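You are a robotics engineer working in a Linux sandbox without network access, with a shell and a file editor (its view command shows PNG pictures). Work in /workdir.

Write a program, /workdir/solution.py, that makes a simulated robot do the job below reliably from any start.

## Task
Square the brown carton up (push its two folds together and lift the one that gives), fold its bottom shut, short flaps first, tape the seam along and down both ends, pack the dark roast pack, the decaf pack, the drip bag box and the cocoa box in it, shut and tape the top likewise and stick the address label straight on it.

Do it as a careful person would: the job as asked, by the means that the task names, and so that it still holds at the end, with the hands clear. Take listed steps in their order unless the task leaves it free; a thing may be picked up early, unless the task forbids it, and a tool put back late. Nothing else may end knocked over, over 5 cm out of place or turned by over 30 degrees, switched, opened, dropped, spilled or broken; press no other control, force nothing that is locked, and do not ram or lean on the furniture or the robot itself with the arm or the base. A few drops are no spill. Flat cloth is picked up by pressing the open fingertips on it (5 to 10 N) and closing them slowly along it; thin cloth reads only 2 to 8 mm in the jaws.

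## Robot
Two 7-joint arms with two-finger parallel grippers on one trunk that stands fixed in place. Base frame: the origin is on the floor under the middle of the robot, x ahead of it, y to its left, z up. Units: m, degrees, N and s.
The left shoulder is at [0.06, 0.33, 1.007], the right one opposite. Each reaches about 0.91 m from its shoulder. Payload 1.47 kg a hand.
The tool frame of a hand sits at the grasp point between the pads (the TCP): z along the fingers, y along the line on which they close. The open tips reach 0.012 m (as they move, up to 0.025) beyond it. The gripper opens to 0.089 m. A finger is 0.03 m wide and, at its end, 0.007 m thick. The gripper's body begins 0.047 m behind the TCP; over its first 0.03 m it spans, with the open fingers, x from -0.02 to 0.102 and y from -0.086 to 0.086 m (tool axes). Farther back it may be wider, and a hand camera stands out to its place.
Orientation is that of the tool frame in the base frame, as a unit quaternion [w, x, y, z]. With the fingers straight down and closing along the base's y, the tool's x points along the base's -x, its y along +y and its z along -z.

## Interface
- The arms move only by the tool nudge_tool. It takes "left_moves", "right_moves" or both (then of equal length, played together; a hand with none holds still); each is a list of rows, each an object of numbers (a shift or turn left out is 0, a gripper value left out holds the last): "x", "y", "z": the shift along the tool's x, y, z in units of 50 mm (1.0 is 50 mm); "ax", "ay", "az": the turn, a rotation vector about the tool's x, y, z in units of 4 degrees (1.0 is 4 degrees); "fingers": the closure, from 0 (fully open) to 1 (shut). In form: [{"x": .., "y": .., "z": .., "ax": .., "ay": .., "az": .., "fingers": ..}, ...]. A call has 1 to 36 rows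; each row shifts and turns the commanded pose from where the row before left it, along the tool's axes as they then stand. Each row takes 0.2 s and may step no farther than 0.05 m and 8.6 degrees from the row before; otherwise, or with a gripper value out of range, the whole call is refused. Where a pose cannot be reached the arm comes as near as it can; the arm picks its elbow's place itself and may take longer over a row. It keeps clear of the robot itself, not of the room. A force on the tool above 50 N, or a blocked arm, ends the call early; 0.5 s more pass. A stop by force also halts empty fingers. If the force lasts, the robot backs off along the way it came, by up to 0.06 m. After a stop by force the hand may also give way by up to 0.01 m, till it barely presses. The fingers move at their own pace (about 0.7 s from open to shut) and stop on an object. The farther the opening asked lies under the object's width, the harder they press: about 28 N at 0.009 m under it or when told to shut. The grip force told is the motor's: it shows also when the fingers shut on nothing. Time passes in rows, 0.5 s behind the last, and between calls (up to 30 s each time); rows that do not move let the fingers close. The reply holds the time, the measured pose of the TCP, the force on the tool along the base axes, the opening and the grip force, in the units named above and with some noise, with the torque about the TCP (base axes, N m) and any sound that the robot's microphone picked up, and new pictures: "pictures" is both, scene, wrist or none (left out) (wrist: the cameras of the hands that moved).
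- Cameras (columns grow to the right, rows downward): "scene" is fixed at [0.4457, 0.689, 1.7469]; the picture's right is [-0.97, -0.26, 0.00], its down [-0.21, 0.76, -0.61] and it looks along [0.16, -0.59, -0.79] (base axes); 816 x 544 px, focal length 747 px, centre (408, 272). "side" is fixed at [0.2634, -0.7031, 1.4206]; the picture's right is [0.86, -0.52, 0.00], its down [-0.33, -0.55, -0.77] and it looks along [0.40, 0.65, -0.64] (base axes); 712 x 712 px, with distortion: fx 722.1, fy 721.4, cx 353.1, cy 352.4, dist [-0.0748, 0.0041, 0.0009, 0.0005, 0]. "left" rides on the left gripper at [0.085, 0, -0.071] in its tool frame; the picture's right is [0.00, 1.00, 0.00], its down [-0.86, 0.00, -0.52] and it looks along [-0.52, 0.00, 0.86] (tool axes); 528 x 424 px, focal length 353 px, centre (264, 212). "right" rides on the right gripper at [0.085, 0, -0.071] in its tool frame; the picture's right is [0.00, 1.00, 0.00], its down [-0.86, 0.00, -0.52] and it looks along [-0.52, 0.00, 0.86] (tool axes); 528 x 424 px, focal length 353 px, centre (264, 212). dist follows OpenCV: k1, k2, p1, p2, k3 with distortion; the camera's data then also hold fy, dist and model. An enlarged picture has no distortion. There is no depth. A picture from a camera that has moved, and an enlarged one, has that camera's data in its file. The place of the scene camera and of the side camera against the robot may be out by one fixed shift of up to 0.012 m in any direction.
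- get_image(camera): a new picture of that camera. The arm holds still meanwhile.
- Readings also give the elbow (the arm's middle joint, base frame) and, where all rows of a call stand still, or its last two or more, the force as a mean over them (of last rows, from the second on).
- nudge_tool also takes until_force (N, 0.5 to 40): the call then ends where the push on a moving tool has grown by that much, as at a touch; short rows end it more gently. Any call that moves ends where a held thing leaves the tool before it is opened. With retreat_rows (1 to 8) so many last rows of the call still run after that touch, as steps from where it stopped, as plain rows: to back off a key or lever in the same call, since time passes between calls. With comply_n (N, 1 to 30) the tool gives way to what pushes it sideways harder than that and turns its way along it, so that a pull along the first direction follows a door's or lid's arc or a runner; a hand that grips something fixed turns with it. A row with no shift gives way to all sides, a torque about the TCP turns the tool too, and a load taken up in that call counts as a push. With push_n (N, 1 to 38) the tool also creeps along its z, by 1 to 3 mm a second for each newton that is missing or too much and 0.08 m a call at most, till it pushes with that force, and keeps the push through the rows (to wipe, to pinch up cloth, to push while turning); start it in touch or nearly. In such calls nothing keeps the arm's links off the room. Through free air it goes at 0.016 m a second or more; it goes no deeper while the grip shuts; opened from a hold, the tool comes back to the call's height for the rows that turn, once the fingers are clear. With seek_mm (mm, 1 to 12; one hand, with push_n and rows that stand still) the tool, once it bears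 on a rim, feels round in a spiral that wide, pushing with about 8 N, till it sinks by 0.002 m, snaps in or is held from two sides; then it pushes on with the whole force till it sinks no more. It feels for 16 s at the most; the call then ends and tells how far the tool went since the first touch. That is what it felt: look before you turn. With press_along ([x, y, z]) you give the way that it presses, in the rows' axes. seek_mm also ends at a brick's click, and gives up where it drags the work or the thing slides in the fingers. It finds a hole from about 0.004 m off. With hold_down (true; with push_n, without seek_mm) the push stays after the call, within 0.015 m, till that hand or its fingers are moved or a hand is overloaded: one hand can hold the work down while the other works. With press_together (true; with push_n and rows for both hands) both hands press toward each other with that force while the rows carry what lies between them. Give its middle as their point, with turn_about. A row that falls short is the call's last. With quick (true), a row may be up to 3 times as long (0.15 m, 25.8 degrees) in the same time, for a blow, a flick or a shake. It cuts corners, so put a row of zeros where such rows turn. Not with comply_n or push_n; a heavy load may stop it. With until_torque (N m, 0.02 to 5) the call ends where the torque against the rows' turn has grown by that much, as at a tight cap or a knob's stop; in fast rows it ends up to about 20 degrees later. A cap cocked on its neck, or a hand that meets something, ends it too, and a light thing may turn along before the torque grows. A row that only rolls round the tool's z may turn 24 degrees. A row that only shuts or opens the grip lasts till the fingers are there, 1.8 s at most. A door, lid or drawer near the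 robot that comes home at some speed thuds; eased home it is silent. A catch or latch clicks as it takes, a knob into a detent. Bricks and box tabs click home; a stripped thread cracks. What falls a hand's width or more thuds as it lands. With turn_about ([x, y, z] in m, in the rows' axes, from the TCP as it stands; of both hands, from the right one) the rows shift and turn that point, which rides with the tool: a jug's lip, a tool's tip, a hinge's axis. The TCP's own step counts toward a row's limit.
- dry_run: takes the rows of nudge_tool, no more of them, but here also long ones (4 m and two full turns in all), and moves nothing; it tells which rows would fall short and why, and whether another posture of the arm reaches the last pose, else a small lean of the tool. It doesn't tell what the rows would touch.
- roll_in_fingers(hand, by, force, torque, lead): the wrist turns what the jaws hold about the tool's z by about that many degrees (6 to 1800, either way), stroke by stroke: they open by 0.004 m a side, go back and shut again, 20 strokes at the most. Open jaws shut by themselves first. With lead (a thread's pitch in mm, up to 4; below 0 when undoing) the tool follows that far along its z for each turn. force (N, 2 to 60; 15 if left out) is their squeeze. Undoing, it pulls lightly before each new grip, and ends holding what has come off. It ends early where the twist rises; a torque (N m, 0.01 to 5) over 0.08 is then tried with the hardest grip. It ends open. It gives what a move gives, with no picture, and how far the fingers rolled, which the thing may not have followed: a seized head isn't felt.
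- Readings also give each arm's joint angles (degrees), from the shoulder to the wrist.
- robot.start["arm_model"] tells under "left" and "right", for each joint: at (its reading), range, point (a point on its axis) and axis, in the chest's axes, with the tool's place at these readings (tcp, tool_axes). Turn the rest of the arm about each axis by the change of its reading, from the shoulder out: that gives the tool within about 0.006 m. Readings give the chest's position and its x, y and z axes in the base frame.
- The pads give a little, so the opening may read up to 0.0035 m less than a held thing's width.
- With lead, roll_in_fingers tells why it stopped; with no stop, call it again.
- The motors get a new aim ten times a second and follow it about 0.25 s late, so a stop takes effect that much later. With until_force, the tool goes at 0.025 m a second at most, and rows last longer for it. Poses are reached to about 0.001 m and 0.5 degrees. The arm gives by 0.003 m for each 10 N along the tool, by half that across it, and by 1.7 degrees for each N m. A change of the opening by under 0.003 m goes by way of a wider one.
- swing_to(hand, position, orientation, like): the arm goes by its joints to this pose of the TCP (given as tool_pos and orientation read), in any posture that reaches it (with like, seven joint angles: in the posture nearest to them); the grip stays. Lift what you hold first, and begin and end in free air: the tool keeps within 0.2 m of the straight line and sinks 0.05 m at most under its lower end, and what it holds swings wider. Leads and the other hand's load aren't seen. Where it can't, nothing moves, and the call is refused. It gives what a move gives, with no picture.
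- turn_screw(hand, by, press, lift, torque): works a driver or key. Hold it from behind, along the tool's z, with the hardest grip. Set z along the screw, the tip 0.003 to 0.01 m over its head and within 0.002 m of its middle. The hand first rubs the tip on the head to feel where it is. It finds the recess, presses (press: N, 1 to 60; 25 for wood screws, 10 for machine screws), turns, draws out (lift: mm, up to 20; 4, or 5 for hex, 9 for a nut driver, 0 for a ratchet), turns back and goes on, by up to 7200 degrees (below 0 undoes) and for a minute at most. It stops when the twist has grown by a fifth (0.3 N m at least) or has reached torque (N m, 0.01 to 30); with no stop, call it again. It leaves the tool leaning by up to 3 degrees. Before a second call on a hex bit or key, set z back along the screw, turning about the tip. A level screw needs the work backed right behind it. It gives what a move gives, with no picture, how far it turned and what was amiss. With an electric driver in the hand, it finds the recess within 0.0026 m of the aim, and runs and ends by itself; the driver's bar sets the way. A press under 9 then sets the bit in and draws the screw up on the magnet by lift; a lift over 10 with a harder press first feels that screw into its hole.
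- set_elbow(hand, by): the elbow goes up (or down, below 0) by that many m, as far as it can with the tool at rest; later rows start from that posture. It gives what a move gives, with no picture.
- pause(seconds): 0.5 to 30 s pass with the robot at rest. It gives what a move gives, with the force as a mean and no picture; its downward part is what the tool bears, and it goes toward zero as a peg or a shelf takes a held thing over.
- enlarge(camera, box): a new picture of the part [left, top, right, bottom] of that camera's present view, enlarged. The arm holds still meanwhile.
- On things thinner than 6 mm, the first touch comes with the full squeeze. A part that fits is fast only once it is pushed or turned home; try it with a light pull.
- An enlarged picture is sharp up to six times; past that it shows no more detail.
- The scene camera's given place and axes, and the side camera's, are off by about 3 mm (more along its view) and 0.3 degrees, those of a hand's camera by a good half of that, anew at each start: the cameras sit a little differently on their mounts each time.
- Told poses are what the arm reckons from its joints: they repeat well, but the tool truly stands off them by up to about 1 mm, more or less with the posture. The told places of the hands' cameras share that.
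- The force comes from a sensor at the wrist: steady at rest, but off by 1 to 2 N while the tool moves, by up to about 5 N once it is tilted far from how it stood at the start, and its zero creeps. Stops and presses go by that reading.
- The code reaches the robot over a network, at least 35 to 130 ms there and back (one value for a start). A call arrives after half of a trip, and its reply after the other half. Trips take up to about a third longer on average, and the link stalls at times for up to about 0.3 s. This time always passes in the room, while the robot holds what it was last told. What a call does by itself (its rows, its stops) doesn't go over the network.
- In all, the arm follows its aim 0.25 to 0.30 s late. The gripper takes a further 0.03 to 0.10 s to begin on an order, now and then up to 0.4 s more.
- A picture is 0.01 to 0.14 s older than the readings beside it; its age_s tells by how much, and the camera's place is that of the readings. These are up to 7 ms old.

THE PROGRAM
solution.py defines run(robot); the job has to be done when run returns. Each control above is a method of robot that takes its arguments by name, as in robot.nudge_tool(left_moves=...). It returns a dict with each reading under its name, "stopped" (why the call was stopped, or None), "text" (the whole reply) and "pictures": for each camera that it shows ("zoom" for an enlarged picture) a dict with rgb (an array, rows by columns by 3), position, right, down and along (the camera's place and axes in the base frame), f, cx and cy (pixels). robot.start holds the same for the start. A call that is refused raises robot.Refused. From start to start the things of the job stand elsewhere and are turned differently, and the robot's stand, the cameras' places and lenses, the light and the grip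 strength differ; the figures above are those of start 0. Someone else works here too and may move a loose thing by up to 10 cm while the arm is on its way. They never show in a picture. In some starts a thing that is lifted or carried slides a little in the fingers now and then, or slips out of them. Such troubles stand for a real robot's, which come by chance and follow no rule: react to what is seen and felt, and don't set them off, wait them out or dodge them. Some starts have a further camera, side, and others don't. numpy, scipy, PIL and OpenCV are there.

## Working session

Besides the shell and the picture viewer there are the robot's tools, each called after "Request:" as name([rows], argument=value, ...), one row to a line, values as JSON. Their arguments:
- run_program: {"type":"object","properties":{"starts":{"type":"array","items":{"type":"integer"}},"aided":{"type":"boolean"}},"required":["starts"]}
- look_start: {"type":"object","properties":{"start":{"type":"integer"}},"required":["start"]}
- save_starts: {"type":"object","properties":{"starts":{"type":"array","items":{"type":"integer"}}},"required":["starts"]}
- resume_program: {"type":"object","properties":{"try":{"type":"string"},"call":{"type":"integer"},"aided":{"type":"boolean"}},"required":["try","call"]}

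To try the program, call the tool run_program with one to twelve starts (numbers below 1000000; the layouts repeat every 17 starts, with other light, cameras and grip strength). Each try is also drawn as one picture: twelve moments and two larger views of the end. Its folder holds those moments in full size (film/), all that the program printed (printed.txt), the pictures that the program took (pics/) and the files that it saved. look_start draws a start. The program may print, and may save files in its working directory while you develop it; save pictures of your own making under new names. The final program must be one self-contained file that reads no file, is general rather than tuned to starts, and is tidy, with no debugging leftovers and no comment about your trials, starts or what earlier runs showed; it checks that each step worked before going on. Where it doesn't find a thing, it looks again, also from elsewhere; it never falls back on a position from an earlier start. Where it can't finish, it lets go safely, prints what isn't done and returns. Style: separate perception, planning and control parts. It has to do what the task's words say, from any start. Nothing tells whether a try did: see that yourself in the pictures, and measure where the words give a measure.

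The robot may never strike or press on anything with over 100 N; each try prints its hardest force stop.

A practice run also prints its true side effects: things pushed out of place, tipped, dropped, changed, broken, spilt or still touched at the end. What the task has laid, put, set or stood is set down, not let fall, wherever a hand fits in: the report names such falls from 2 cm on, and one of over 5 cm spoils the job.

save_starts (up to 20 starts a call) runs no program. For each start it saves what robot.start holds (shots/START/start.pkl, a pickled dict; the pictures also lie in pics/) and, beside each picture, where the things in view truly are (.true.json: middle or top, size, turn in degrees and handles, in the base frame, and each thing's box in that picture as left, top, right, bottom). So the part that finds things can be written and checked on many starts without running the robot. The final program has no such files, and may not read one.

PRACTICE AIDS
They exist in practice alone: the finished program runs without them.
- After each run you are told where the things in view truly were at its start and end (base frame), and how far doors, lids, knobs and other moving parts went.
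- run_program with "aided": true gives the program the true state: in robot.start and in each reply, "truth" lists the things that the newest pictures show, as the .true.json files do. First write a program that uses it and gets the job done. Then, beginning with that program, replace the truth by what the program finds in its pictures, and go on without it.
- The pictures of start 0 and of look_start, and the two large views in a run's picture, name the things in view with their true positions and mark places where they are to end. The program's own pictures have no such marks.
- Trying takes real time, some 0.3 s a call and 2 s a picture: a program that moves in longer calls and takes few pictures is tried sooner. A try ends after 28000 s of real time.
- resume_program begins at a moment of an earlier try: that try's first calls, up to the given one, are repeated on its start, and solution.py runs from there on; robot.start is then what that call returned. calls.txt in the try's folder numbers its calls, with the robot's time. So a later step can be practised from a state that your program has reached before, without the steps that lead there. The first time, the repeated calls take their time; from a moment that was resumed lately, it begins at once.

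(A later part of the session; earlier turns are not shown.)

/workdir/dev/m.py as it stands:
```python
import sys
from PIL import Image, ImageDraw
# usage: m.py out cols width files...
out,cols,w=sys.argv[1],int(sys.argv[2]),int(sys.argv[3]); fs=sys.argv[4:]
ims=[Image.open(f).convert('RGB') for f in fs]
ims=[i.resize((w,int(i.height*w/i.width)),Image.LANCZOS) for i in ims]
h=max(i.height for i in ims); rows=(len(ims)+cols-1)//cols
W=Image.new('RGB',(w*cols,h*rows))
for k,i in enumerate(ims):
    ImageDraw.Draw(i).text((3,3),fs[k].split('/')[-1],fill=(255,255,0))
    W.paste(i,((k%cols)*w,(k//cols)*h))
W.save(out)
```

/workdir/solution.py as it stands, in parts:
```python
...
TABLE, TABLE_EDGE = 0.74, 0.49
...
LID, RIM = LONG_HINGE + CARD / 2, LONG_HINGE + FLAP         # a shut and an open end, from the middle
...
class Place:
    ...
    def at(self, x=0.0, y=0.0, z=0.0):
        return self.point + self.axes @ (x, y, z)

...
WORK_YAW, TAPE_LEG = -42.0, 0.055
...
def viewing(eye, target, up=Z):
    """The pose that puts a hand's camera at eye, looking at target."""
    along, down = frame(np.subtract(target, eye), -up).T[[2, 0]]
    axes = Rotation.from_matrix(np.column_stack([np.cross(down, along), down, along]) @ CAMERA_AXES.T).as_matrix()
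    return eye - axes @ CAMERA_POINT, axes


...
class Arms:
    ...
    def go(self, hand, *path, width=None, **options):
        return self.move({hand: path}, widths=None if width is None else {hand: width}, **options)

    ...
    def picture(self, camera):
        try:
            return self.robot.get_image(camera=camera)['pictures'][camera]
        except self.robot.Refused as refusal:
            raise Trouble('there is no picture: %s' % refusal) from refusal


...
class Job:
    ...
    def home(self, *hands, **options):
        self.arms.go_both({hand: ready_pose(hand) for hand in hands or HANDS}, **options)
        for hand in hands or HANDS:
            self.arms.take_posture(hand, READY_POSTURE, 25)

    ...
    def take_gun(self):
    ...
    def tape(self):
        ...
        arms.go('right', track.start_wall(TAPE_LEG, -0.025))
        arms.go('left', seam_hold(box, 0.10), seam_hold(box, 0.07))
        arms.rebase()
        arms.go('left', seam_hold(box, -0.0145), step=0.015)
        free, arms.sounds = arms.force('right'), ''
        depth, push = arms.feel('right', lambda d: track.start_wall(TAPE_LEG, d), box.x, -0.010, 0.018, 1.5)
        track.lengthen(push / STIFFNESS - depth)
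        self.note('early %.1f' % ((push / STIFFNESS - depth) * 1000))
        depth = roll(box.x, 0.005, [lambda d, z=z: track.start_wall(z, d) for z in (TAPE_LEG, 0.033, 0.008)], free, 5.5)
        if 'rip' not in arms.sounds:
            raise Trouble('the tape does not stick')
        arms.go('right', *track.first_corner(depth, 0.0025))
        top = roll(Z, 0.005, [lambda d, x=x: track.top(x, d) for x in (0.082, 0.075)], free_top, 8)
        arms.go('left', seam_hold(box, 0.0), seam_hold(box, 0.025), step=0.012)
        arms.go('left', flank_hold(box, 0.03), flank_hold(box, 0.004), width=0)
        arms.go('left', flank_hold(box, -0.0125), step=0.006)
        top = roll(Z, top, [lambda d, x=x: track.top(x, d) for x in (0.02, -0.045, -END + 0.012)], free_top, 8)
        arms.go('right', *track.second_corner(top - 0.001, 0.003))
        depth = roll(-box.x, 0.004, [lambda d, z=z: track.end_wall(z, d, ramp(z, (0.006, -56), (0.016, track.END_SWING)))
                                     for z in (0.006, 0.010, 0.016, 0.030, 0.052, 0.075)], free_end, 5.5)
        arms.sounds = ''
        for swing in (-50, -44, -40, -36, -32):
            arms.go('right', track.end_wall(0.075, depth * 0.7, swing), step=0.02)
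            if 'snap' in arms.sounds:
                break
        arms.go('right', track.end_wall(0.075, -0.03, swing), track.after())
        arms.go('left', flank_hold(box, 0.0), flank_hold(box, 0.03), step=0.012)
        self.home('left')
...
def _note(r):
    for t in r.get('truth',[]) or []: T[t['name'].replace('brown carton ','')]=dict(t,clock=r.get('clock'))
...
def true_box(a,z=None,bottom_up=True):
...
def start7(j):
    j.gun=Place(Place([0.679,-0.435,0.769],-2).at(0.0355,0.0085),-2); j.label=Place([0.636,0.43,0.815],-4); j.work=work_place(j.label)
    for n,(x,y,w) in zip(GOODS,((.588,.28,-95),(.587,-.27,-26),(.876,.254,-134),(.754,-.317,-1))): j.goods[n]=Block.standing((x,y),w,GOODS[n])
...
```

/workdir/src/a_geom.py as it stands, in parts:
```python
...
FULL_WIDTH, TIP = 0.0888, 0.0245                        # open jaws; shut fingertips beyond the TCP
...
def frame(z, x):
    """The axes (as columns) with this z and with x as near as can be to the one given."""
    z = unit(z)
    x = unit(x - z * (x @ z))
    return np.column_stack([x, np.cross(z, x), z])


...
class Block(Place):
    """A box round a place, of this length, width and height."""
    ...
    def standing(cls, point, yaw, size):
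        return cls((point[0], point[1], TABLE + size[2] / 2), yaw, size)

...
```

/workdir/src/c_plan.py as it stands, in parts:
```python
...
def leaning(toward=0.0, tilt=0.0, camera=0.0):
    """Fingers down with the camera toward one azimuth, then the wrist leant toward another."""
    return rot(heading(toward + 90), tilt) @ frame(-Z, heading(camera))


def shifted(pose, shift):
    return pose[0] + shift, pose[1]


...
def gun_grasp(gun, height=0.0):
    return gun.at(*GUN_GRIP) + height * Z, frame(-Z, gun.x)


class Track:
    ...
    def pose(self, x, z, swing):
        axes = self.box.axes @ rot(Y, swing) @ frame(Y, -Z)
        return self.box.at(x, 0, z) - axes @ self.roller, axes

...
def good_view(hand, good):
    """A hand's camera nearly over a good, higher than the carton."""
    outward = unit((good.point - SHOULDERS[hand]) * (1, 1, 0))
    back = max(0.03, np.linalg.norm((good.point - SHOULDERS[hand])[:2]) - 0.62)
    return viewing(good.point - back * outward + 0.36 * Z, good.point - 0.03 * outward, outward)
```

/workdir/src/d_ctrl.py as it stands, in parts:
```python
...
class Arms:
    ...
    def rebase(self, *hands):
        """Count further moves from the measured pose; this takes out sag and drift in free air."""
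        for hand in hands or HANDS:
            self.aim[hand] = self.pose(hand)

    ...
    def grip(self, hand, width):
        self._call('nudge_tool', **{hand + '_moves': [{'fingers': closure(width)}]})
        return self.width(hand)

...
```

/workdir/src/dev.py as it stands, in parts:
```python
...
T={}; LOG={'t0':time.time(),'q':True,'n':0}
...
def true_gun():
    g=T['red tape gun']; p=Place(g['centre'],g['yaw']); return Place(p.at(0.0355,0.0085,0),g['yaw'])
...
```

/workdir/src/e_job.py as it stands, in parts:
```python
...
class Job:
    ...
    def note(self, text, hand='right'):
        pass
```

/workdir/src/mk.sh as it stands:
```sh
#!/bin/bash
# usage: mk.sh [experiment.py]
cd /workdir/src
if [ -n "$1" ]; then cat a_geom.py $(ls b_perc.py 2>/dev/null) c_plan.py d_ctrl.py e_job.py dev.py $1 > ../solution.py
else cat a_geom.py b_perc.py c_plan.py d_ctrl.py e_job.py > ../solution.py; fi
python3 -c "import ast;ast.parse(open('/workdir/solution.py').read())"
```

```bash
cd /workdir; grep -v '^      C' runs/050_start7/printed.txt | cut -c1-170 | sed -n '12,56p'; ls runs/050_start7/pics runs/050_start7; python3 dev/m.py v/a.png 2 600 $(ls runs/050_start7/pics/*left.png | tail -1) $(ls runs/050_start7/pics/*right.png | tail -1)
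```

```text
9 t555.4/405 r[440 -170 1200] F[1.0 -0.3 -3.2] w22 q[-10 -14 -5 129 83 103 65] 
10 t559.2/412 l[450 300 1118] F[-0.2 0.2 -0.4] w66 q[16 -33 -16 128 9 65 -43] | r[673 -100 1161] F[1.2 -0.4 -4.5] w22 q[1 4 12 113 122 43 49] 
11 t561.6/417 r[673 -100 1161] F[1.1 -0.3 -4.3] w22 q[2 4 10 113 122 43 -23] 
12 t564.2/421 r[673 -100 1162] F[1.0 -0.7 -4.4] w22 q[1 4 11 113 122 43 48] 
13 t566.8/426 r[829 -240 1070] F[1.1 -0.6 -4.5] w22 q[-9 38 5 81 107 56 90] 
14 t568.5/430 r[829 -240 1070] F[1.2 -0.2 -4.4] w22 q[-35 47 47 80 86 38 88] 
15 t570.7/434 r[829 -239 1070] F[1.1 -0.3 -4.5] w22 q[-50 83 91 87 1 11 131] 
16 t572.5/438 r[857 -266 859] F[0.9 -0.6 -4.2] w22 q[-44 103 88 70 5 22 134] 
17 t575.9/445 l[571 -1 948] F[-0.4 0.2 0.0] w66 q[28 13 4 114 7 29 -15] 
       C[677 34 797] y-42 t90 kb=90 kt=53 fb=90 ft=49 lb=90 lt=89 rb=90 rt=89 rw=88
18 t577.6/451 l[573 -2 876] F[-3.4 1.7 13.4] w69 q[27 20 6 118 8 18 -17] 
       C[677 34 797] y-42 t90 kb=90 kt=90 fb=90 ft=90 lb=90 lt=90 rb=90 rt=90 rw=88
19 t579.8/457 r[846 -256 859] F[1.1 -0.5 -4.5] w22 q[-46 104 87 75 6 19 133] 
20 t580.6/460 r[844 -254 858] F[1.6 -0.5 -3.0] w22 q[-46 104 87 76 6 18 132] 
21 t581.5/462 r[842 -252 858] F[2.4 -1.7 -2.0] w22 q[-46 104 87 76 6 18 132] 
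      # early 5.5 dev [-1.3 -1.2 -0.6] [-0.1 -0.1 -0.1] tq [-0.05 0.19 -0.15] el [0.29 -0.50 0.94]
22 t582.2/465 r[841 -253 860] F[5.7 -3.9 -4.9] w22 q[-47 104 87 77 6 17 132] !! rip
      # push 5.6 drag 0.6 depth 4.9 dev [-3.1 -3.7 -1.7] [0.1 -0.5 -0.5] tq [-0.15 0.05 -0.58] el [0.29 -0.50 0.94]
23 t583.5/469 r[840 -253 881] F[5.2 -3.2 -4.7] w22 q[-47 101 87 79 7 16 133] !! snap, rip
      # push 4.8 drag 0.4 depth 5.5 dev [-2.4 -4.0 -2.4] [0.2 -0.3 -0.5] tq [-0.12 0.02 -0.54] el [0.29 -0.51 0.95]
24 t584.6/474 r[840 -253 907] F[5.5 -4.0 -4.8] w22 q[-48 98 87 81 8 15 135] !! rip
      # push 5.5 drag 0.5 depth 5.5 dev [-3.0 -4.1 -1.9] [0.2 -0.4 -0.6] tq [-0.13 0.05 -0.62] el [0.29 -0.51 0.96]
25 t587.0/483 r[743 -163 1049] F[1.6 -0.6 -2.5] w22 q[-55 84 90 112 -10 -9 116] !! rip
26 t589.0/490 r[697 -122 1058] F[1.5 -0.7 2.8] w22 q[-55 80 89 121 -12 -19 112] !! rip
      # push 7.3 drag 0.4 depth 5.6 dev [-3.1 -1.1 -0.8] [-0.1 -0.1 0.8] tq [-0.16 -0.07 0.27] el [0.27 -0.54 1.06]
27 t589.9/493 r[692 -118 1058] F[2.2 -1.1 4.2] w22 q[-55 80 89 122 -12 -20 112] 
      # push 8.7 drag 1.2 depth 5.0 dev [-3.6 -1.8 -1.1] [0.0 -0.2 0.9] tq [-0.22 -0.08 0.24] el [0.27 -0.54 1.06]
28 t591.2/497 l[571 -0 883] F[-0.3 0.4 0.3] w66 q[27 19 5 118 7 19 -16] !! stopped in row 4 (left hand): the held thing left the tool; the commanded pose is now the measu
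29 t592.2/500 l[571 -0 903] F[-0.1 0.7 -0.3] w66 q[27 17 5 116 7 23 -16] 
30 t594.8/507 l[640 51 880] F[-0.4 0.5 0.1] w0 q[3 34 14 94 48 52 -17] 
31 t596.0/511 l[640 51 875] F[-5.7 3.3 15.3] w0 q[3 35 14 95 49 51 -19] 
32 t597.8/516 r[650 -79 1059] F[1.7 -1.0 4.9] w22 q[-53 76 88 129 -10 -29 111] !! rip
      # push 9.4 drag 0.8 depth 3.8 dev [-3.7 0.2 -0.3] [0.0 -0.4 -0.6] tq [-0.19 -0.07 0.26] el [0.27 -0.52 1.08]
33 t599.8/521 r[602 -36 1059] F[2.3 -1.0 5.1] w22 q[-48 72 88 136 -6 -40 111] !! rip, rip
      # push 9.6 drag 1.2 depth 2.4 dev [-2.7 -0.1 -0.7] [0.1 -0.6 -0.8] tq [-0.18 -0.15 0.19] el [0.29 -0.50 1.09]
34 t601.5/526 r[561 2 1059] F[1.9 -1.0 3.8] w22 q[-42 69 88 139 -3 -50 112] !! rip
      # push 8.3 drag 0.9 depth 2.1 dev [-1.1 -0.7 -0.2] [-0.1 -0.4 -0.7] tq [-0.18 -0.11 0.18] el [0.30 -0.47 1.11]
35 t604.0/532 r[427 122 996] F[0.2 0.4 -4.0] w23 q[-1 55 66 138 2 -81 81] 
36 t605.1/535 r[416 132 978] F[-0.8 0.8 -4.2] w23 q[4 56 62 136 1 -83 77] 
      # push 2.1 drag 0.1 depth 6.9 dev [3.7 4.9 -0.2] [0.1 -0.3 -0.3] tq [-0.11 -0.20 0.64] el [0.31 -0.27 1.15]
37 t606.4/539 r[407 141 958] F[-2.4 2.1 -4.3] w23 q[9 58 57 135 0 -86 72] !! rip
       C[678 34 797] y-42 t90 kb=90 kt=90 fb=90 ft=90 lb=90 lt=90 rb=90 rt=90 rw=88
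      # push 4.2 drag 0.0 depth 8.0 dev [1.6 5.5 0.2] [0.1 -0.6 -0.0] tq [-0.09 -0.17 0.87] el [0.31 -0.24 1.14]
38 t607.8/543 r[394 152 924] F[-2.6 3.2 -4.0] w23 q[16 61 51 131 -1 -89 65] 
       C[678 33 797] y-41 t90 kb=90 kt=90 fb=90 ft=90 lb=90 lt=90 rb=90 rt=90 rw=88
runs/050_start7:
calls.txt
film
film.png
pics
printed.txt
solution.py

runs/050_start7/pics:
309_scene.json
309_scene.png
370_left.json
370_left.png
373_right.json
373_right.png
```

View /workdir/v/a.png

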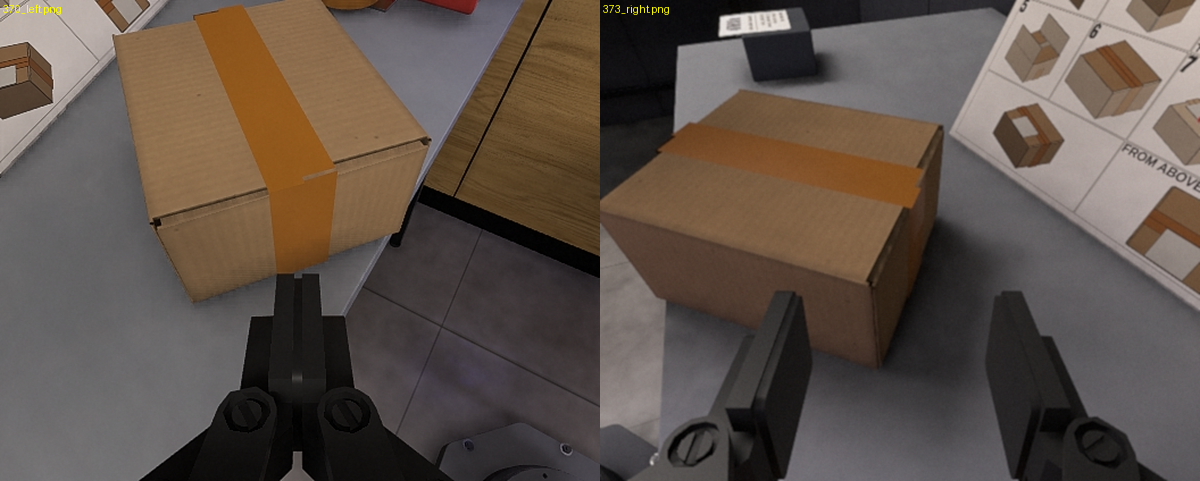

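View /workdir/runs/050_start7/film.png

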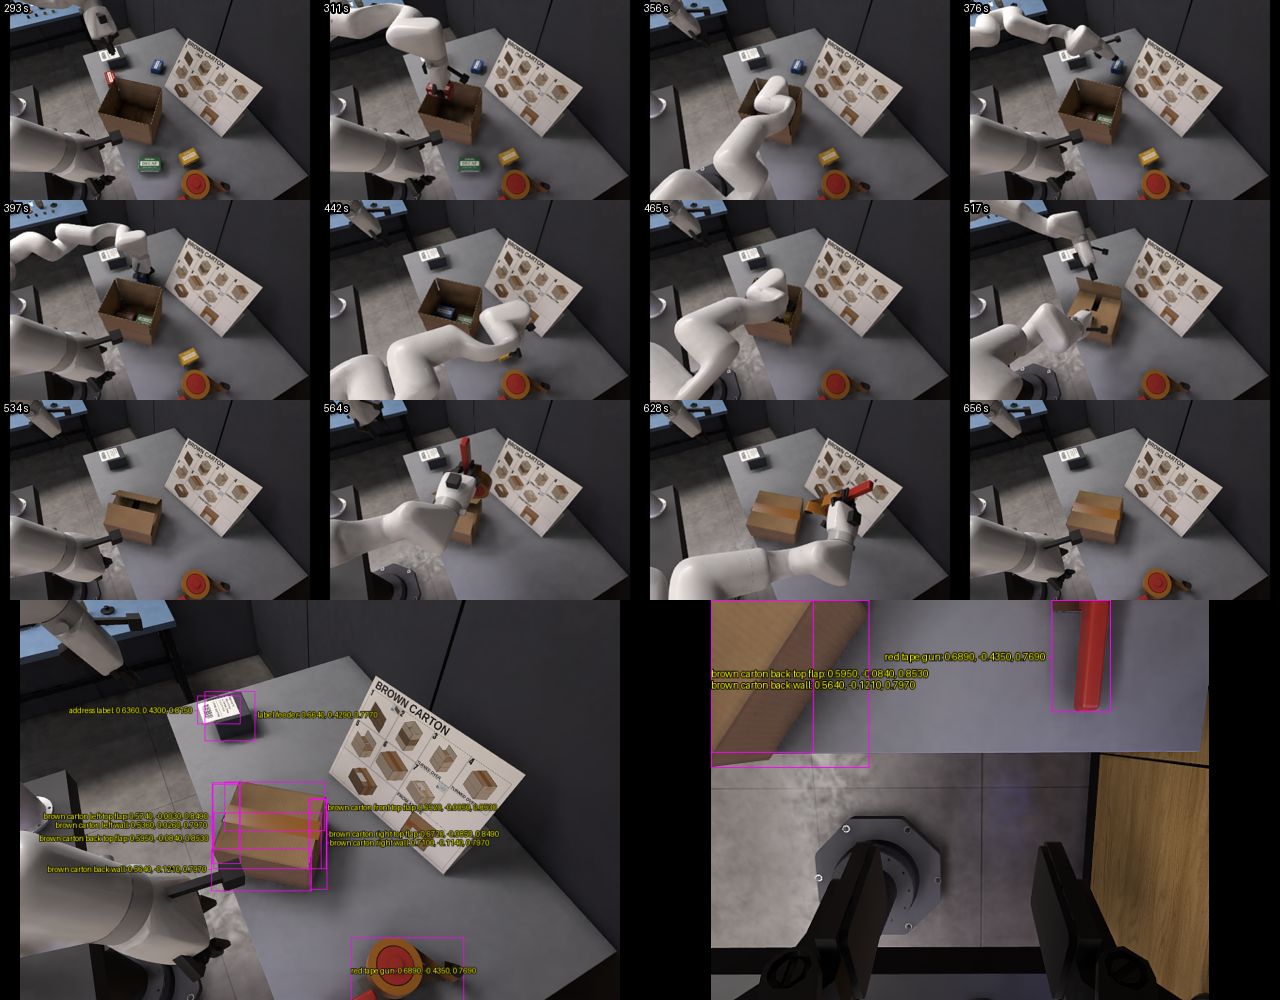

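```bash
cd /workdir; tail -3 runs/050_start7/calls.txt; grep -h snap runs/0[34]*/printed.txt | cut -c1-150 | head -30; python3 - <<'E'
import cv2,json
from PIL import Image
im=Image.open('/workdir/runs/050_start7/pics/370_left.png').crop((200,120,340,260)).resize((700,700),Image.LANCZOS)
im2=Image.open('/workdir/runs/050_start7/pics/373_right.png').crop((200,110,340,290)).resize((544,700),Image.LANCZOS)
o=Image.new('RGB',(1244,700)); o.paste(im,(0,0)); o.paste(im2,(700,0)); o.save('/workdir/v/a.png')
E
```

```text
319 653.2 s nudge_tool
320 653.3 s get_image
321 656.2 s nudge_tool
  !! heard snap
  !! heard snap, rip
  !! heard snap
25 t204.7/126 r[567 11 1139] F[1.2 -0.1 -4.4] w22 q[-19 -9 49 125 154 34 29] !! snap
46 t224.3/160 r[495 81 1190] F[1.1 0.3 -4.3] w22 q[-29 47 104 130 30 -57 101] !! snap
141 t586.6/536 r[840 -252 862] F[6.1 -3.6 -4.7] w22 q[23 74 -49 77 152 86 118] !! snap, rip
```

View /workdir/v/a.png

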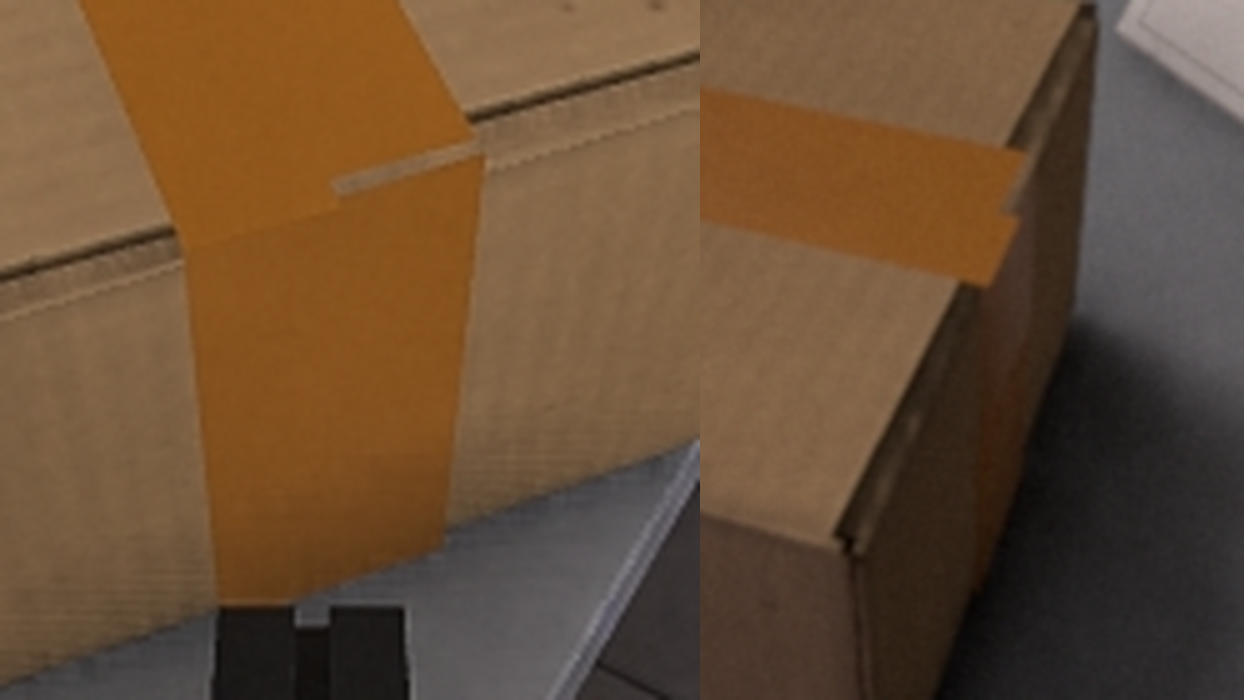

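```bash
cd /workdir/src; cat > x8.py <<'E'
def run(robot):
    _note(robot.start); j=Job(robot); a=j.arms; start7(j)
    try:
        box=j.box=true_box(a,TABLE+LID)
        a.go('left',viewing(box.at(-0.30,0.05,0.2),box.at(-0.11,0,0.0))); a.picture('left'); j.home('left')
        a.go('right',viewing(box.at(0.26,-0.2,0.22),box.at(0.11,0,0.0))); a.picture('right'); j.home('right')
        j.take_gun(); j.tape()
    except Trouble as e: print('TROUBLE',e); a.picture('scene')
E
./mk.sh x8.py; cd ..; python3 - <<'E'
p=open('solution.py').read()
p=p.replace("for z in (TAPE_LEG, 0.033, 0.008)]","for z in (0.055,0.055,0.052,0.049,0.045,0.04,0.035,0.03,0.022,0.015, 0.008)]")
p=p.replace("for z in (0.006, 0.010, 0.016, 0.030, 0.052, 0.075)]","for z in (0.006, 0.010, 0.016,0.023, 0.030,0.035,0.04,0.045,0.05,0.055,0.06,0.068, 0.075)]")
open('solution.py','w').write(p)
E
```

```text
(no output)
```

Request:
resume_program(try="049_start7", call=258, aided=true)

```text
start 7: the program ran to its end; ended at 599 s after 35 calls; force stops 0; side effects: parcel back top is still touched; parcel front top is still touched; parcel gun is still touched; picture: runs/051_start7/film.png
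truly, at the start (base frame, m): brown carton middle [0.655, 0.1, 0.742], turned -90.0 degrees; dark roast pack middle [0.588, 0.28, 0.762], turned -95.0 degrees; brown carton inside top [0.605, 0.099, 0.838], turned -90.0 degrees; decaf pack middle [0.587, -0.27, 0.762], turned -26.0 degrees; drip bag box middle [0.876, 0.254, 0.76], turned -134.0 degrees; cocoa box middle [0.754, -0.317, 0.761], turned -1.0 degrees; address label middle [0.636, 0.43, 0.815], turned -94.0 degrees; brown carton back bottom flap middle [0.551, -0.091, 0.752], turned to 0.0 degrees (shut 90.0, open 0.0); brown carton right bottom flap middle [0.555, -0.106, 0.745], turned to -0.0 degrees (shut 90.0, open 0.0); brown carton back wall middle [0.655, -0.09, 0.752], turned to 178.0 degrees (shut 90.0, open 0.0); brown carton right wall middle [0.655, -0.106, 0.745], turned to 2.0 degrees (shut 90.0, open 0.0); brown carton front bottom flap middle [0.551, 0.099, 0.742], turned to 0.0 degrees (shut 90.0, open 0.0); brown carton left bottom flap middle [0.555, 0.114, 0.749], turned to 0.0 degrees (shut 90.0, open 0.0); brown carton left wall middle [0.654, 0.115, 0.749], turned to 2.0 degrees (shut 90.0, open 0.0); brown carton back top flap middle [0.759, -0.09, 0.752], turned to 0.0 degrees (shut 90.0, open 0.0); brown carton right top flap middle [0.755, -0.105, 0.745], turned to -0.0 degrees (shut 90.0, open 0.0)
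truly, at the end (base frame, m): brown carton middle [0.677, 0.034, 0.797], turned -42.0 degrees; cocoa box middle [0.649, -0.068, 0.812], turned 138.0 degrees; address label middle [0.636, 0.43, 0.815], turned -94.0 degrees; brown carton left top flap middle [0.568, 0.003, 0.849], turned to 90.0 degrees (shut 90.0, open 0.0); red tape gun middle [0.827, -0.202, 0.827], turned 103.0 degrees; brown carton front top flap middle [0.645, -0.002, 0.853], turned to 90.2 degrees (shut 90.0, open 0.0); brown carton back top flap middle [0.584, -0.078, 0.853], turned to 90.2 degrees (shut 90.0, open 0.0); brown carton left wall middle [0.531, 0.034, 0.797], turned to 88.3 degrees (shut 90.0, open 0.0); brown carton right top flap middle [0.661, -0.083, 0.849], turned to 90.0 degrees (shut 90.0, open 0.0); brown carton back wall middle [0.552, -0.114, 0.797], turned to 91.7 degrees (shut 90.0, open 0.0); brown carton right wall middle [0.698, -0.114, 0.797], turned to 88.3 degrees (shut 90.0, open 0.0); leaflet middle [0.996, -0.073, 0.873], turned -76.0 degrees
truly, parts that move: brown carton back bottom flap turns from 90 (shut) to 0 (open) degrees: 0 at the start, 0 to 0 on the way, 0 at the end; brown carton right bottom flap turns from 90 (shut) to 0 (open) degrees: -0 at the start, -0 to -0 on the way, -0 at the end; brown carton back wall turns from 90 (shut) to 0 (open) degrees: 178 at the start, 91.7 to 178 on the way, 91.7 at the end; brown carton right wall turns from 90 (shut) to 0 (open) degrees: 2 at the start, 2 to 88.3 on the way, 88.3 at the end; brown carton front bottom flap turns from 90 (shut) to 0 (open) degrees: 0 at the start, 0 to 0 on the way, 0 at the end; brown carton left bottom flap turns from 90 (shut) to 0 (open) degrees: 0 at the start, 0 to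 89.8 on the way, 89.8 at the end; brown carton left wall turns from 90 (shut) to 0 (open) degrees: 2 at the start, 2 to 88.3 on the way, 88.3 at the end; brown carton back top flap turns from 90 (shut) to 0 (open) degrees: 0 at the start, 0 to 90.2 on the way, 90.2 at the end
0.9 0.4] w0 q[2 56 -37 77 96 114 -131] 
6 pic right C[677 34 797] y-42 t90 kt=53 ft=49 lb=90 lt=89 rt=89 rw=88
7 t547.0/22 r[450 -300 1080] F[0.4 -0.1 -0.7] w0 q[5 -33 0 135 -2 58 6] 
8 t549.6/25 r[634 -451 837] F[0.4 0.1 0.9] w56 q[-3 31 -10 98 6 52 -14] 
9 t551.0/27 r[633 -451 773] F[0.4 0.0 0.4] w55 q[-4 37 -9 100 8 44 -15] 
10 t552.2/29 r[633 -450 773] F[-0.8 0.5 2.2] w22 q[-4 37 -9 100 8 44 -15] 
11 t555.2/34 r[583 -450 973] F[0.7 0.4 -3.9] w22 q[-3 13 -11 100 3 68 -13] 
12 t559.6/42 r[440 -272 1199] F[1.1 -0.8 -3.6] w22 q[-14 -6 -16 120 75 117 63] 
13 t563.4/50 l[430 -60 1069] F[-0.4 0.7 -0.6] w0 q[36 -1 -12 134 107 72 -46] 
14 t566.2/57 r[442 -125 1214] F[1.5 -7.8 21.5] w24 q[-4 -16 -3 130 88 96 67] 
15 t567.2/59 r[440 -172 1210] F[-0.5 -6.2 14.5] w23 q[-7 -14 -8 128 84 103 66] 
16 t571.0/66 l[450 300 1120] F[-0.5 0.3 0.0] w66 q[11 -32 -12 128 11 65 -45] | r[673 -100 1162] F[1.0 -0.6 -4.6] w22 q[4 4 8 113 122 43 49] 
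17 t574.2/74 r[674 -100 1162] F[0.9 -0.5 -4.5] w22 q[5 4 7 112 122 43 -22] 
18 t576.9/80 r[673 -99 1162] F[1.5 -0.4 -4.7] w22 q[4 4 8 112 121 44 49] 
19 t578.7/84 r[829 -239 1069] F[1.3 0.4 -3.5] w22 q[-7 38 3 80 108 57 90] 
20 t580.4/88 r[829 -241 1070] F[0.9 -0.3 -4.4] w22 q[-35 47 47 80 86 38 88] 
21 t582.5/93 r[829 -239 1070] F[1.1 -0.4 -4.5] w22 q[-50 83 91 87 2 11 130] 
22 t584.5/97 r[857 -266 858] F[1.3 -0.2 -4.6] w22 q[-44 102 87 70 8 21 132] 
23 t587.9/103 l[571 -1 949] F[-0.3 0.4 0.1] w66 q[23 13 10 114 4 29 -13] 
24 t589.7/107 l[573 -2 876] F[-2.6 1.7 14.0] w69 q[23 20 10 118 4 18 -14] 
       C[677 34 797] y-42 t90 kt=90 ft=90 lb=90 lt=90 rt=90 rw=88
25 t591.2/111 r[845 -255 860] F[1.1 -0.3 -4.7] w22 q[-46 103 87 75 5 19 134] 
26 t592.0/113 r[843 -253 860] F[1.3 -0.4 -4.4] w22 q[-46 103 87 76 5 18 134] 
27 t592.8/115 r[841 -251 859] F[1.1 -0.3 -4.3] w22 q[-46 104 87 76 5 18 133] 
28 t593.6/117 r[840 -249 860] F[1.3 -0.5 -4.5] w22 q[-46 104 87 77 5 17 133] 
29 t594.4/119 r[837 -247 859] F[1.3 -0.2 -4.6] w22 q[-47 104 87 78 5 17 133] 
30 t595.2/121 r[834 -246 860] F[1.2 -0.6 -4.7] w22 q[-47 104 87 79 6 16 133] 
31 t596.0/123 r[833 -243 859] F[1.0 -0.3 -4.8] w22 q[-48 104 87 80 6 16 133] 
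32 t596.8/125 r[831 -240 859] F[1.1 -0.2 -4.5] w22 q[-48 104 87 81 6 15 132] 
33 t597.6/128 r[828 -240 860] F[1.3 -0.5 -4.5] w22 q[-48 104 87 82 6 14 132] 
34 t598.4/130 r[826 -237 859] F[1.3 -0.5 -4.4] w22 q[-48 104 87 83 6 14 132] 
TROUBLE the right hand has met nothing
35 pic scene C[677 34 797] y-42 t90 kt=90 ft=90 lb=90 lt=90 rt=90 rw=88
```

```bash
cd /workdir; ls runs/051_start7/film runs/051_start7/pics; python3 dev/m.py v/a.png 2 620 $(ls runs/051_start7/pics/*left.png | tail -1) $(ls runs/051_start7/pics/*right.png | tail -1) $(ls runs/051_start7/film/*.png | sed -n '10p;12p'); head -8 runs/051_start7/printed.txt | cut -c1-150
```

```text
runs/051_start7/film:
00_532s.png
01_532s.png
02_534s.png
03_534s.png
04_563s.png
05_563s.png
06_594s.png
07_594s.png
08_598s.png
09_598s.png
10_599s.png
11_599s.png

runs/051_start7/pics:
310_scene.json
310_scene.png
312_left.json
312_left.png
315_right.json
315_right.png
346_scene.json
346_scene.png
1 pic scene C[677 34 797] y-42 t90 kt=53 ft=49 lt=89 rt=89 rw=88
      true box [ 0.6145 -0.04    0.797 ] -42.0 [('back wall', [0.552, -0.114, 0.797], 91.7), ('left wall', [0.531, 0.034, 0.797], 88.3), ('right wall'
2 t537.0/7 l[452 157 898] F[-0.4 0.4 -0.1] w0 q[90 -79 -103 168 -6 -20 -90] 
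       C[677 34 797] y-42 t90 kt=53 ft=49 lb=90 lt=89 rt=89 rw=88
3 pic left C[677 34 797] y-42 t90 kt=53 ft=49 lb=90 lt=89 rt=89 rw=88
4 t539.6/11 l[450 300 1080] F[0.2 0.3 -0.4] w0 q[-3 -33 6 135 3 58 2] 
5 t543.7/16 r[678 -308 922] F[1.3 -0.9 0.4] w0 q[2 56 -37 77 96 114 -131] 
6 pic right C[677 34 797] y-42 t90 kt=53 ft=49 lb=90 lt=89 rt=89 rw=88
```

View /workdir/v/a.png

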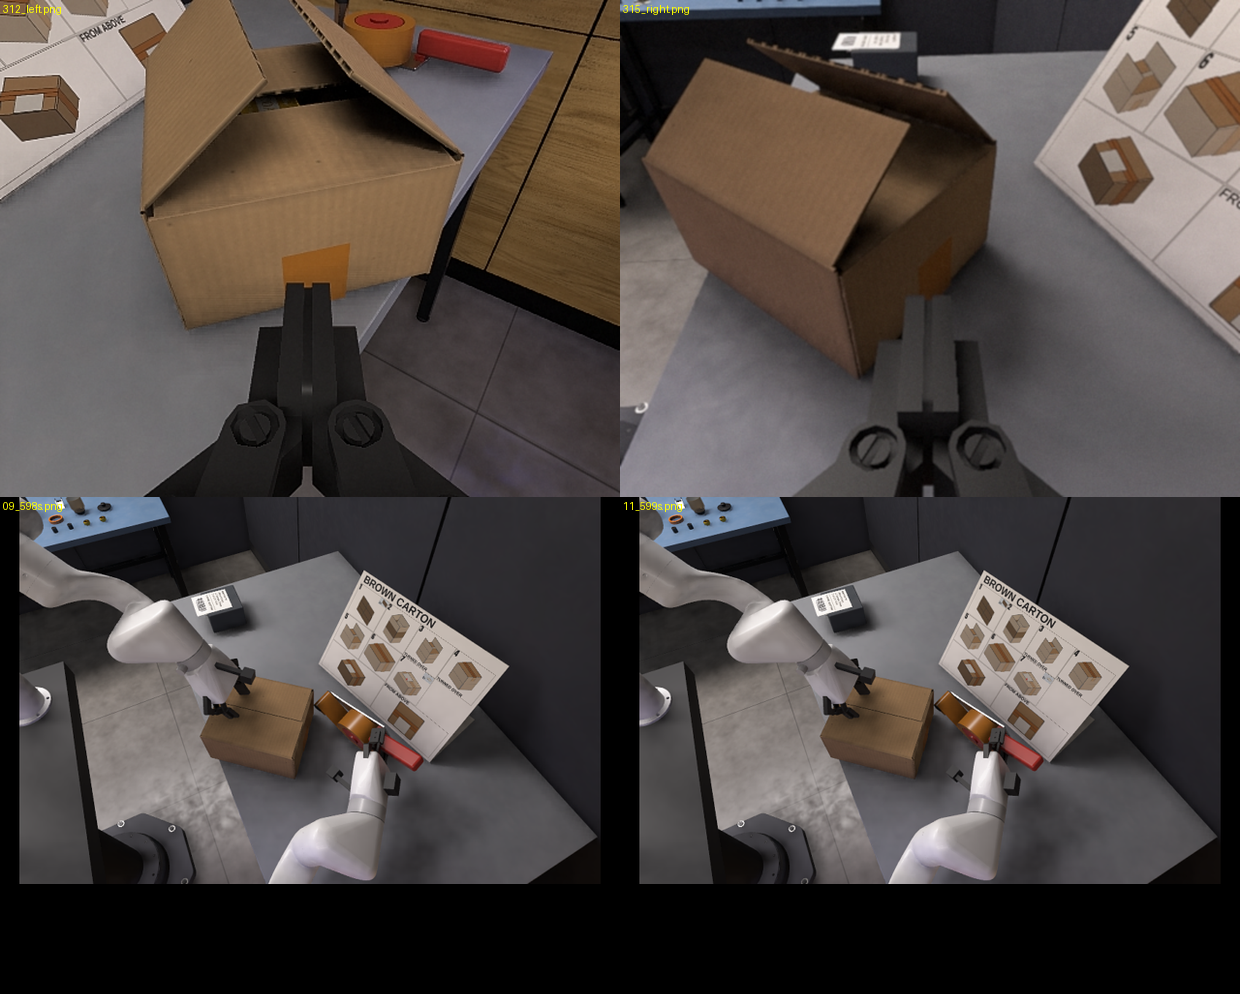

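```bash
cd /workdir/src; grep -v '^      C' ../runs/050_start7/printed.txt | cut -c1-150 | sed -n '3,11p'; cat > x9.py <<'E'
def run(robot):
    _note(robot.start); j=Job(robot); arms=a=j.arms; start7(j)
    a.go('right',good_view('right',Block.standing(j.gun.point,0,(0.1,0.1,0.05)))); a.picture('right'); print(T['red tape gun']); gun=j.gun=true_gun()
    arms.go('right', shifted(gun_grasp(gun, 0.15), -0.05 * X), gun_grasp(gun, 0.06), width=0.055)
    arms.rebase('right'); a.picture('right')
    arms.go('right', gun_grasp(gun), step=0.02); arms.grip('right', 0); a.picture('right')
    arms.go('right', gun_grasp(gun, 0.02), shifted(gun_grasp(gun, 0.2), -0.05 * gun.x), step=0.02)
    upright = np.array([0.44, -0.27, 1.2]), frame(Y, -Z)
    arms.go('right', (np.array([0.5, -0.38, 1.08]), leaning(-90, 30)), upright)
    a.picture('right'); print(T['red tape gun'],a.pose('right')[0])
    a.go('left',viewing(np.array([0.44,0.10,1.1]),np.array([0.44,-0.27,1.13]),X)); a.picture('left')
    stop = np.array([0.44, -0.085, 1.10])
    arms.go('left', (stop + 0.15 * Y, frame(-Y, X)), (stop + TIP * Y, frame(-Y, X)), width=0)
    arms.rebase()
    for d in (0.05,0.07,0.09,0.11,0.13,0.15):
        arms.go('right', shifted(upright, d * Y), step=0.015); j.note('al')
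        if d in (0.07,0.15): a.picture('left')
    arms.go('right', shifted(upright, 0.10 * Y)); a.picture('right'); print(T['red tape gun'],a.pose('right')[0])
    a.go('left',viewing(np.array([0.44,0.18,1.1]),np.array([0.44,-0.27,1.13]),X)); a.picture('left')
E
./mk.sh x9.py
```

```text
2 t537.6/371 r[632 -452 836] F[0.2 0.0 0.0] w55 q[-6 30 -6 98 4 52 -12] 
       C[677 34 797] y-42 t90 kb=90 kt=53 ft=49 lt=89 rb=90 rt=89 rw=88
3 t539.8/374 r[633 -451 774] F[0.5 0.2 0.2] w55 q[-7 36 -6 99 5 45 -13] 
4 t541.0/376 r[633 -451 774] F[1.3 -0.5 -0.1] w22 q[-7 36 -6 100 5 44 -13] 
5 t543.8/382 r[583 -449 974] F[0.1 -0.1 -4.5] w22 q[-6 13 -7 99 2 68 -12] 
6 t548.0/390 r[440 -270 1199] F[1.0 -0.7 -3.5] w22 q[-17 -7 -13 120 75 116 63] 
7 t551.8/398 l[430 -60 1071] F[-0.3 0.5 -0.1] w0 q[40 -2 -16 134 107 72 -46] 
       C[677 34 797] y-42 t90 kb=90 kt=53 ft=49 lb=90 lt=89 rb=90 rt=89 rw=88
8 t554.4/403 r[441 -122 1200] F[1.2 -5.0 -2.0] w22 q[-7 -16 0 130 87 96 66] 
```

Request:
resume_program(try="049_start7", call=258, aided=true)

```text
start 7: the program ran to its end; ended at 564 s after 25 calls; force stops 0; side effects: parcel gun is still touched; picture: runs/052_start7/film.png
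truly, at the start (base frame, m): brown carton middle [0.655, 0.1, 0.742], turned -90.0 degrees; dark roast pack middle [0.588, 0.28, 0.762], turned -95.0 degrees; brown carton inside top [0.605, 0.099, 0.838], turned -90.0 degrees; decaf pack middle [0.587, -0.27, 0.762], turned -26.0 degrees; drip bag box middle [0.876, 0.254, 0.76], turned -134.0 degrees; cocoa box middle [0.754, -0.317, 0.761], turned -1.0 degrees; address label middle [0.636, 0.43, 0.815], turned -94.0 degrees; brown carton back bottom flap middle [0.551, -0.091, 0.752], turned to 0.0 degrees (shut 90.0, open 0.0); brown carton right bottom flap middle [0.555, -0.106, 0.745], turned to -0.0 degrees (shut 90.0, open 0.0); brown carton back wall middle [0.655, -0.09, 0.752], turned to 178.0 degrees (shut 90.0, open 0.0); brown carton right wall middle [0.655, -0.106, 0.745], turned to 2.0 degrees (shut 90.0, open 0.0); brown carton front bottom flap middle [0.551, 0.099, 0.742], turned to 0.0 degrees (shut 90.0, open 0.0); brown carton left bottom flap middle [0.555, 0.114, 0.749], turned to 0.0 degrees (shut 90.0, open 0.0); brown carton left wall middle [0.654, 0.115, 0.749], turned to 2.0 degrees (shut 90.0, open 0.0); brown carton back top flap middle [0.759, -0.09, 0.752], turned to 0.0 degrees (shut 90.0, open 0.0); brown carton right top flap middle [0.755, -0.105, 0.745], turned to -0.0 degrees (shut 90.0, open 0.0)
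truly, at the end (base frame, m): brown carton middle [0.677, 0.034, 0.797], turned -42.0 degrees; address label middle [0.636, 0.43, 0.815], turned -94.0 degrees; red tape gun middle [0.458, -0.161, 1.155], turned 96.0 degrees; brown carton left top flap middle [0.568, 0.003, 0.85], turned to 88.8 degrees (shut 90.0, open 0.0); brown carton back top flap middle [0.578, -0.086, 0.882], turned to 52.7 degrees (shut 90.0, open 0.0); brown carton left wall middle [0.531, 0.034, 0.797], turned to 88.3 degrees (shut 90.0, open 0.0); brown carton front top flap middle [0.652, 0.007, 0.884], turned to 49.3 degrees (shut 90.0, open 0.0); brown carton back wall middle [0.552, -0.114, 0.797], turned to 91.7 degrees (shut 90.0, open 0.0); brown carton right top flap middle [0.661, -0.083, 0.85], turned to 88.9 degrees (shut 90.0, open 0.0); brown carton left bottom flap middle [0.568, 0.003, 0.745], turned to 89.8 degrees (shut 90.0, open 0.0)
truly, parts that move: brown carton back bottom flap turns from 90 (shut) to 0 (open) degrees: 0 at the start, 0 to 0 on the way, 0 at the end; brown carton right bottom flap turns from 90 (shut) to 0 (open) degrees: -0 at the start, -0 to -0 on the way, -0 at the end; brown carton back wall turns from 90 (shut) to 0 (open) degrees: 178 at the start, 91.7 to 178 on the way, 91.7 at the end; brown carton right wall turns from 90 (shut) to 0 (open) degrees: 2 at the start, 2 to 88.3 on the way, 88.3 at the end; brown carton front bottom flap turns from 90 (shut) to 0 (open) degrees: 0 at the start, 0 to 0 on the way, 0 at the end; brown carton left bottom flap turns from 90 (shut) to 0 (open) degrees: 0 at the start, 0 to 89.8 on the way, 89.8 at the end; brown carton left wall turns from 90 (shut) to 0 (open) degrees: 2 at the start, 2 to 88.3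 on the way, 88.3 at the end; brown carton back top flap turns from 90 (shut) to 0 (open) degrees: 0 at the start, 0 to 52.7 on the way, 52.7 at the end
 w22 q[-8 37 -4 99 3 45 -12] 
7 pic right C[677 34 797] y-42 t90 kt=53 ft=49 lt=89 rt=89 rw=88
8 t544.6/21 r[585 -451 975] F[0.4 0.1 -4.1] w22 q[-8 13 -5 99 1 68 -12] 
9 t548.8/30 r[439 -271 1200] F[1.4 -1.0 -3.8] w22 q[-19 -7 -11 121 76 117 62] 
10 pic right C[677 34 797] y-42 t90 kt=53 ft=49 lt=89 rt=89 rw=88
{'name': 'red tape gun', 'centre': [0.457, -0.26, 1.155], 'size': [0.307, 0.125, 0.058], 'yaw': 86.0, 'tilt': 95, 'foot_top_z': [0.999, 1.311], 'handles': [[0.439, -0.268, 1.248]], 'clock': None} [ 0.439  -0.2708  1.2003]
11 t552.1/38 l[405 -4 1110] F[-0.6 1.0 0.0] w0 q[43 -29 -6 153 148 42 -64] 
       C[677 34 797] y-42 t90 kt=53 ft=49 lb=90 lt=89 rt=89 rw=88
12 pic left C[677 34 797] y-42 t90 kt=53 ft=49 lb=90 lt=89 rt=89 rw=88
13 t554.3/44 l[441 -60 1101] F[-0.3 0.9 -0.1] w0 q[46 -3 -21 132 105 71 -42] 
14 t556.5/48 r[441 -220 1200] F[1.2 -0.8 -3.8] w22 q[-16 -11 -7 125 79 110 64] 
      # al dev [-0.5 -1.1 -0.5] [-0.2 0.1 0.1] tq [-0.19 0.04 0.08] el [0.06 -0.34 1.30]
15 t557.5/50 r[441 -201 1200] F[1.1 -1.0 -3.8] w22 q[-15 -12 -5 126 80 108 64] 
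      # al dev [-0.1 -0.8 -0.8] [-0.2 0.0 0.2] tq [-0.18 0.04 0.08] el [0.05 -0.33 1.30]
16 pic left C[677 34 797] y-42 t90 kt=53 ft=49 lb=90 lt=89 rt=89 rw=88
17 t558.6/52 r[441 -180 1200] F[1.3 -0.8 -3.7] w22 q[-13 -13 -4 128 82 105 65] 
      # al dev [-0.3 -1.0 -0.4] [-0.2 0.0 0.2] tq [-0.20 0.07 0.08] el [0.04 -0.33 1.30]
18 t559.6/54 r[441 -160 1200] F[0.9 -1.0 -3.7] w22 q[-12 -14 -2 129 84 102 65] 
      # al dev [-0.2 -0.6 -0.5] [-0.2 0.0 0.2] tq [-0.16 0.06 0.08] el [0.04 -0.33 1.30]
19 t560.6/56 r[440 -140 1200] F[1.0 -0.7 -3.7] w22 q[-11 -15 0 130 86 100 65] 
      # al dev [-0.2 -0.3 -0.5] [-0.1 -0.0 0.1] tq [-0.15 0.06 0.08] el [0.03 -0.33 1.30]
20 t561.6/59 r[441 -123 1200] F[1.6 -4.8 -3.1] w22 q[-9 -16 2 130 87 97 66] 
      # al dev [0.1 -1.3 -3.2] [0.1 0.7 0.1] tq [-0.16 0.45 0.04] el [0.03 -0.32 1.30]
21 pic left C[677 34 797] y-42 t90 kt=53 ft=49 lb=90 lt=89 rt=89 rw=88
22 t562.6/62 r[441 -170 1200] F[1.4 -0.3 -4.0] w22 q[-12 -14 -3 128 83 104 65] 
23 pic right C[677 34 797] y-42 t90 kt=53 ft=49 lb=90 lt=89 rt=89 rw=88
{'name': 'red tape gun', 'centre': [0.458, -0.161, 1.155], 'size': [0.307, 0.125, 0.058], 'yaw': 95.0, 'tilt': 94, 'foot_top_z': [0.999, 1.31], 'handles': [[0.441, -0.167, 1.248]], 'clock': None} [ 0.4407 -0.1703  1.2002]
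24 t564.1/66 l[404 75 1107] F[-0.5 0.6 -0.5] w0 q[40 -41 -16 160 128 40 -54] 
25 pic left C[677 34 797] y-42 t90 kt=53 ft=49 lb=90 lt=89 rt=89 rw=88
```

```bash
cd /workdir; head -12 runs/052_start7/printed.txt | cut -c1-250; python3 dev/m.py v/a.png 3 420 runs/052_start7/pics/*.png
```

```text
1 t536.7/5 r[640 -417 1020] F[0.6 0.1 -0.8] w0 q[-5 1 -4 121 -0 25 0] 
       C[677 34 797] y-42 t90 kt=53 ft=49 lt=89 rt=89 rw=88
2 pic right C[677 34 797] y-42 t90 kt=53 ft=49 lt=89 rt=89 rw=88
{'name': 'red tape gun', 'centre': [0.681, -0.436, 0.769], 'size': [0.307, 0.125, 0.058], 'yaw': -2.0, 'tilt': 0, 'foot_top_z': [0.74, 0.798], 'handles': [[0.587, -0.45, 0.769]], 'clock': None}
3 t539.1/9 r[633 -453 835] F[0.2 0.1 -0.3] w55 q[-8 31 -4 98 3 52 -12] 
4 pic right C[677 34 797] y-42 t90 kt=53 ft=49 lt=89 rt=89 rw=88
5 t540.4/11 r[636 -452 776] F[0.3 0.1 0.2] w55 q[-8 37 -4 99 3 45 -12] 
6 t541.6/13 r[636 -452 776] F[0.9 -0.1 0.2] w22 q[-8 37 -4 99 3 45 -12] 
7 pic right C[677 34 797] y-42 t90 kt=53 ft=49 lt=89 rt=89 rw=88
8 t544.6/21 r[585 -451 975] F[0.4 0.1 -4.1] w22 q[-8 13 -5 99 1 68 -12] 
9 t548.8/30 r[439 -271 1200] F[1.4 -1.0 -3.8] w22 q[-19 -7 -11 121 76 117 62] 
10 pic right C[677 34 797] y-42 t90 kt=53 ft=49 lt=89 rt=89 rw=88
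```

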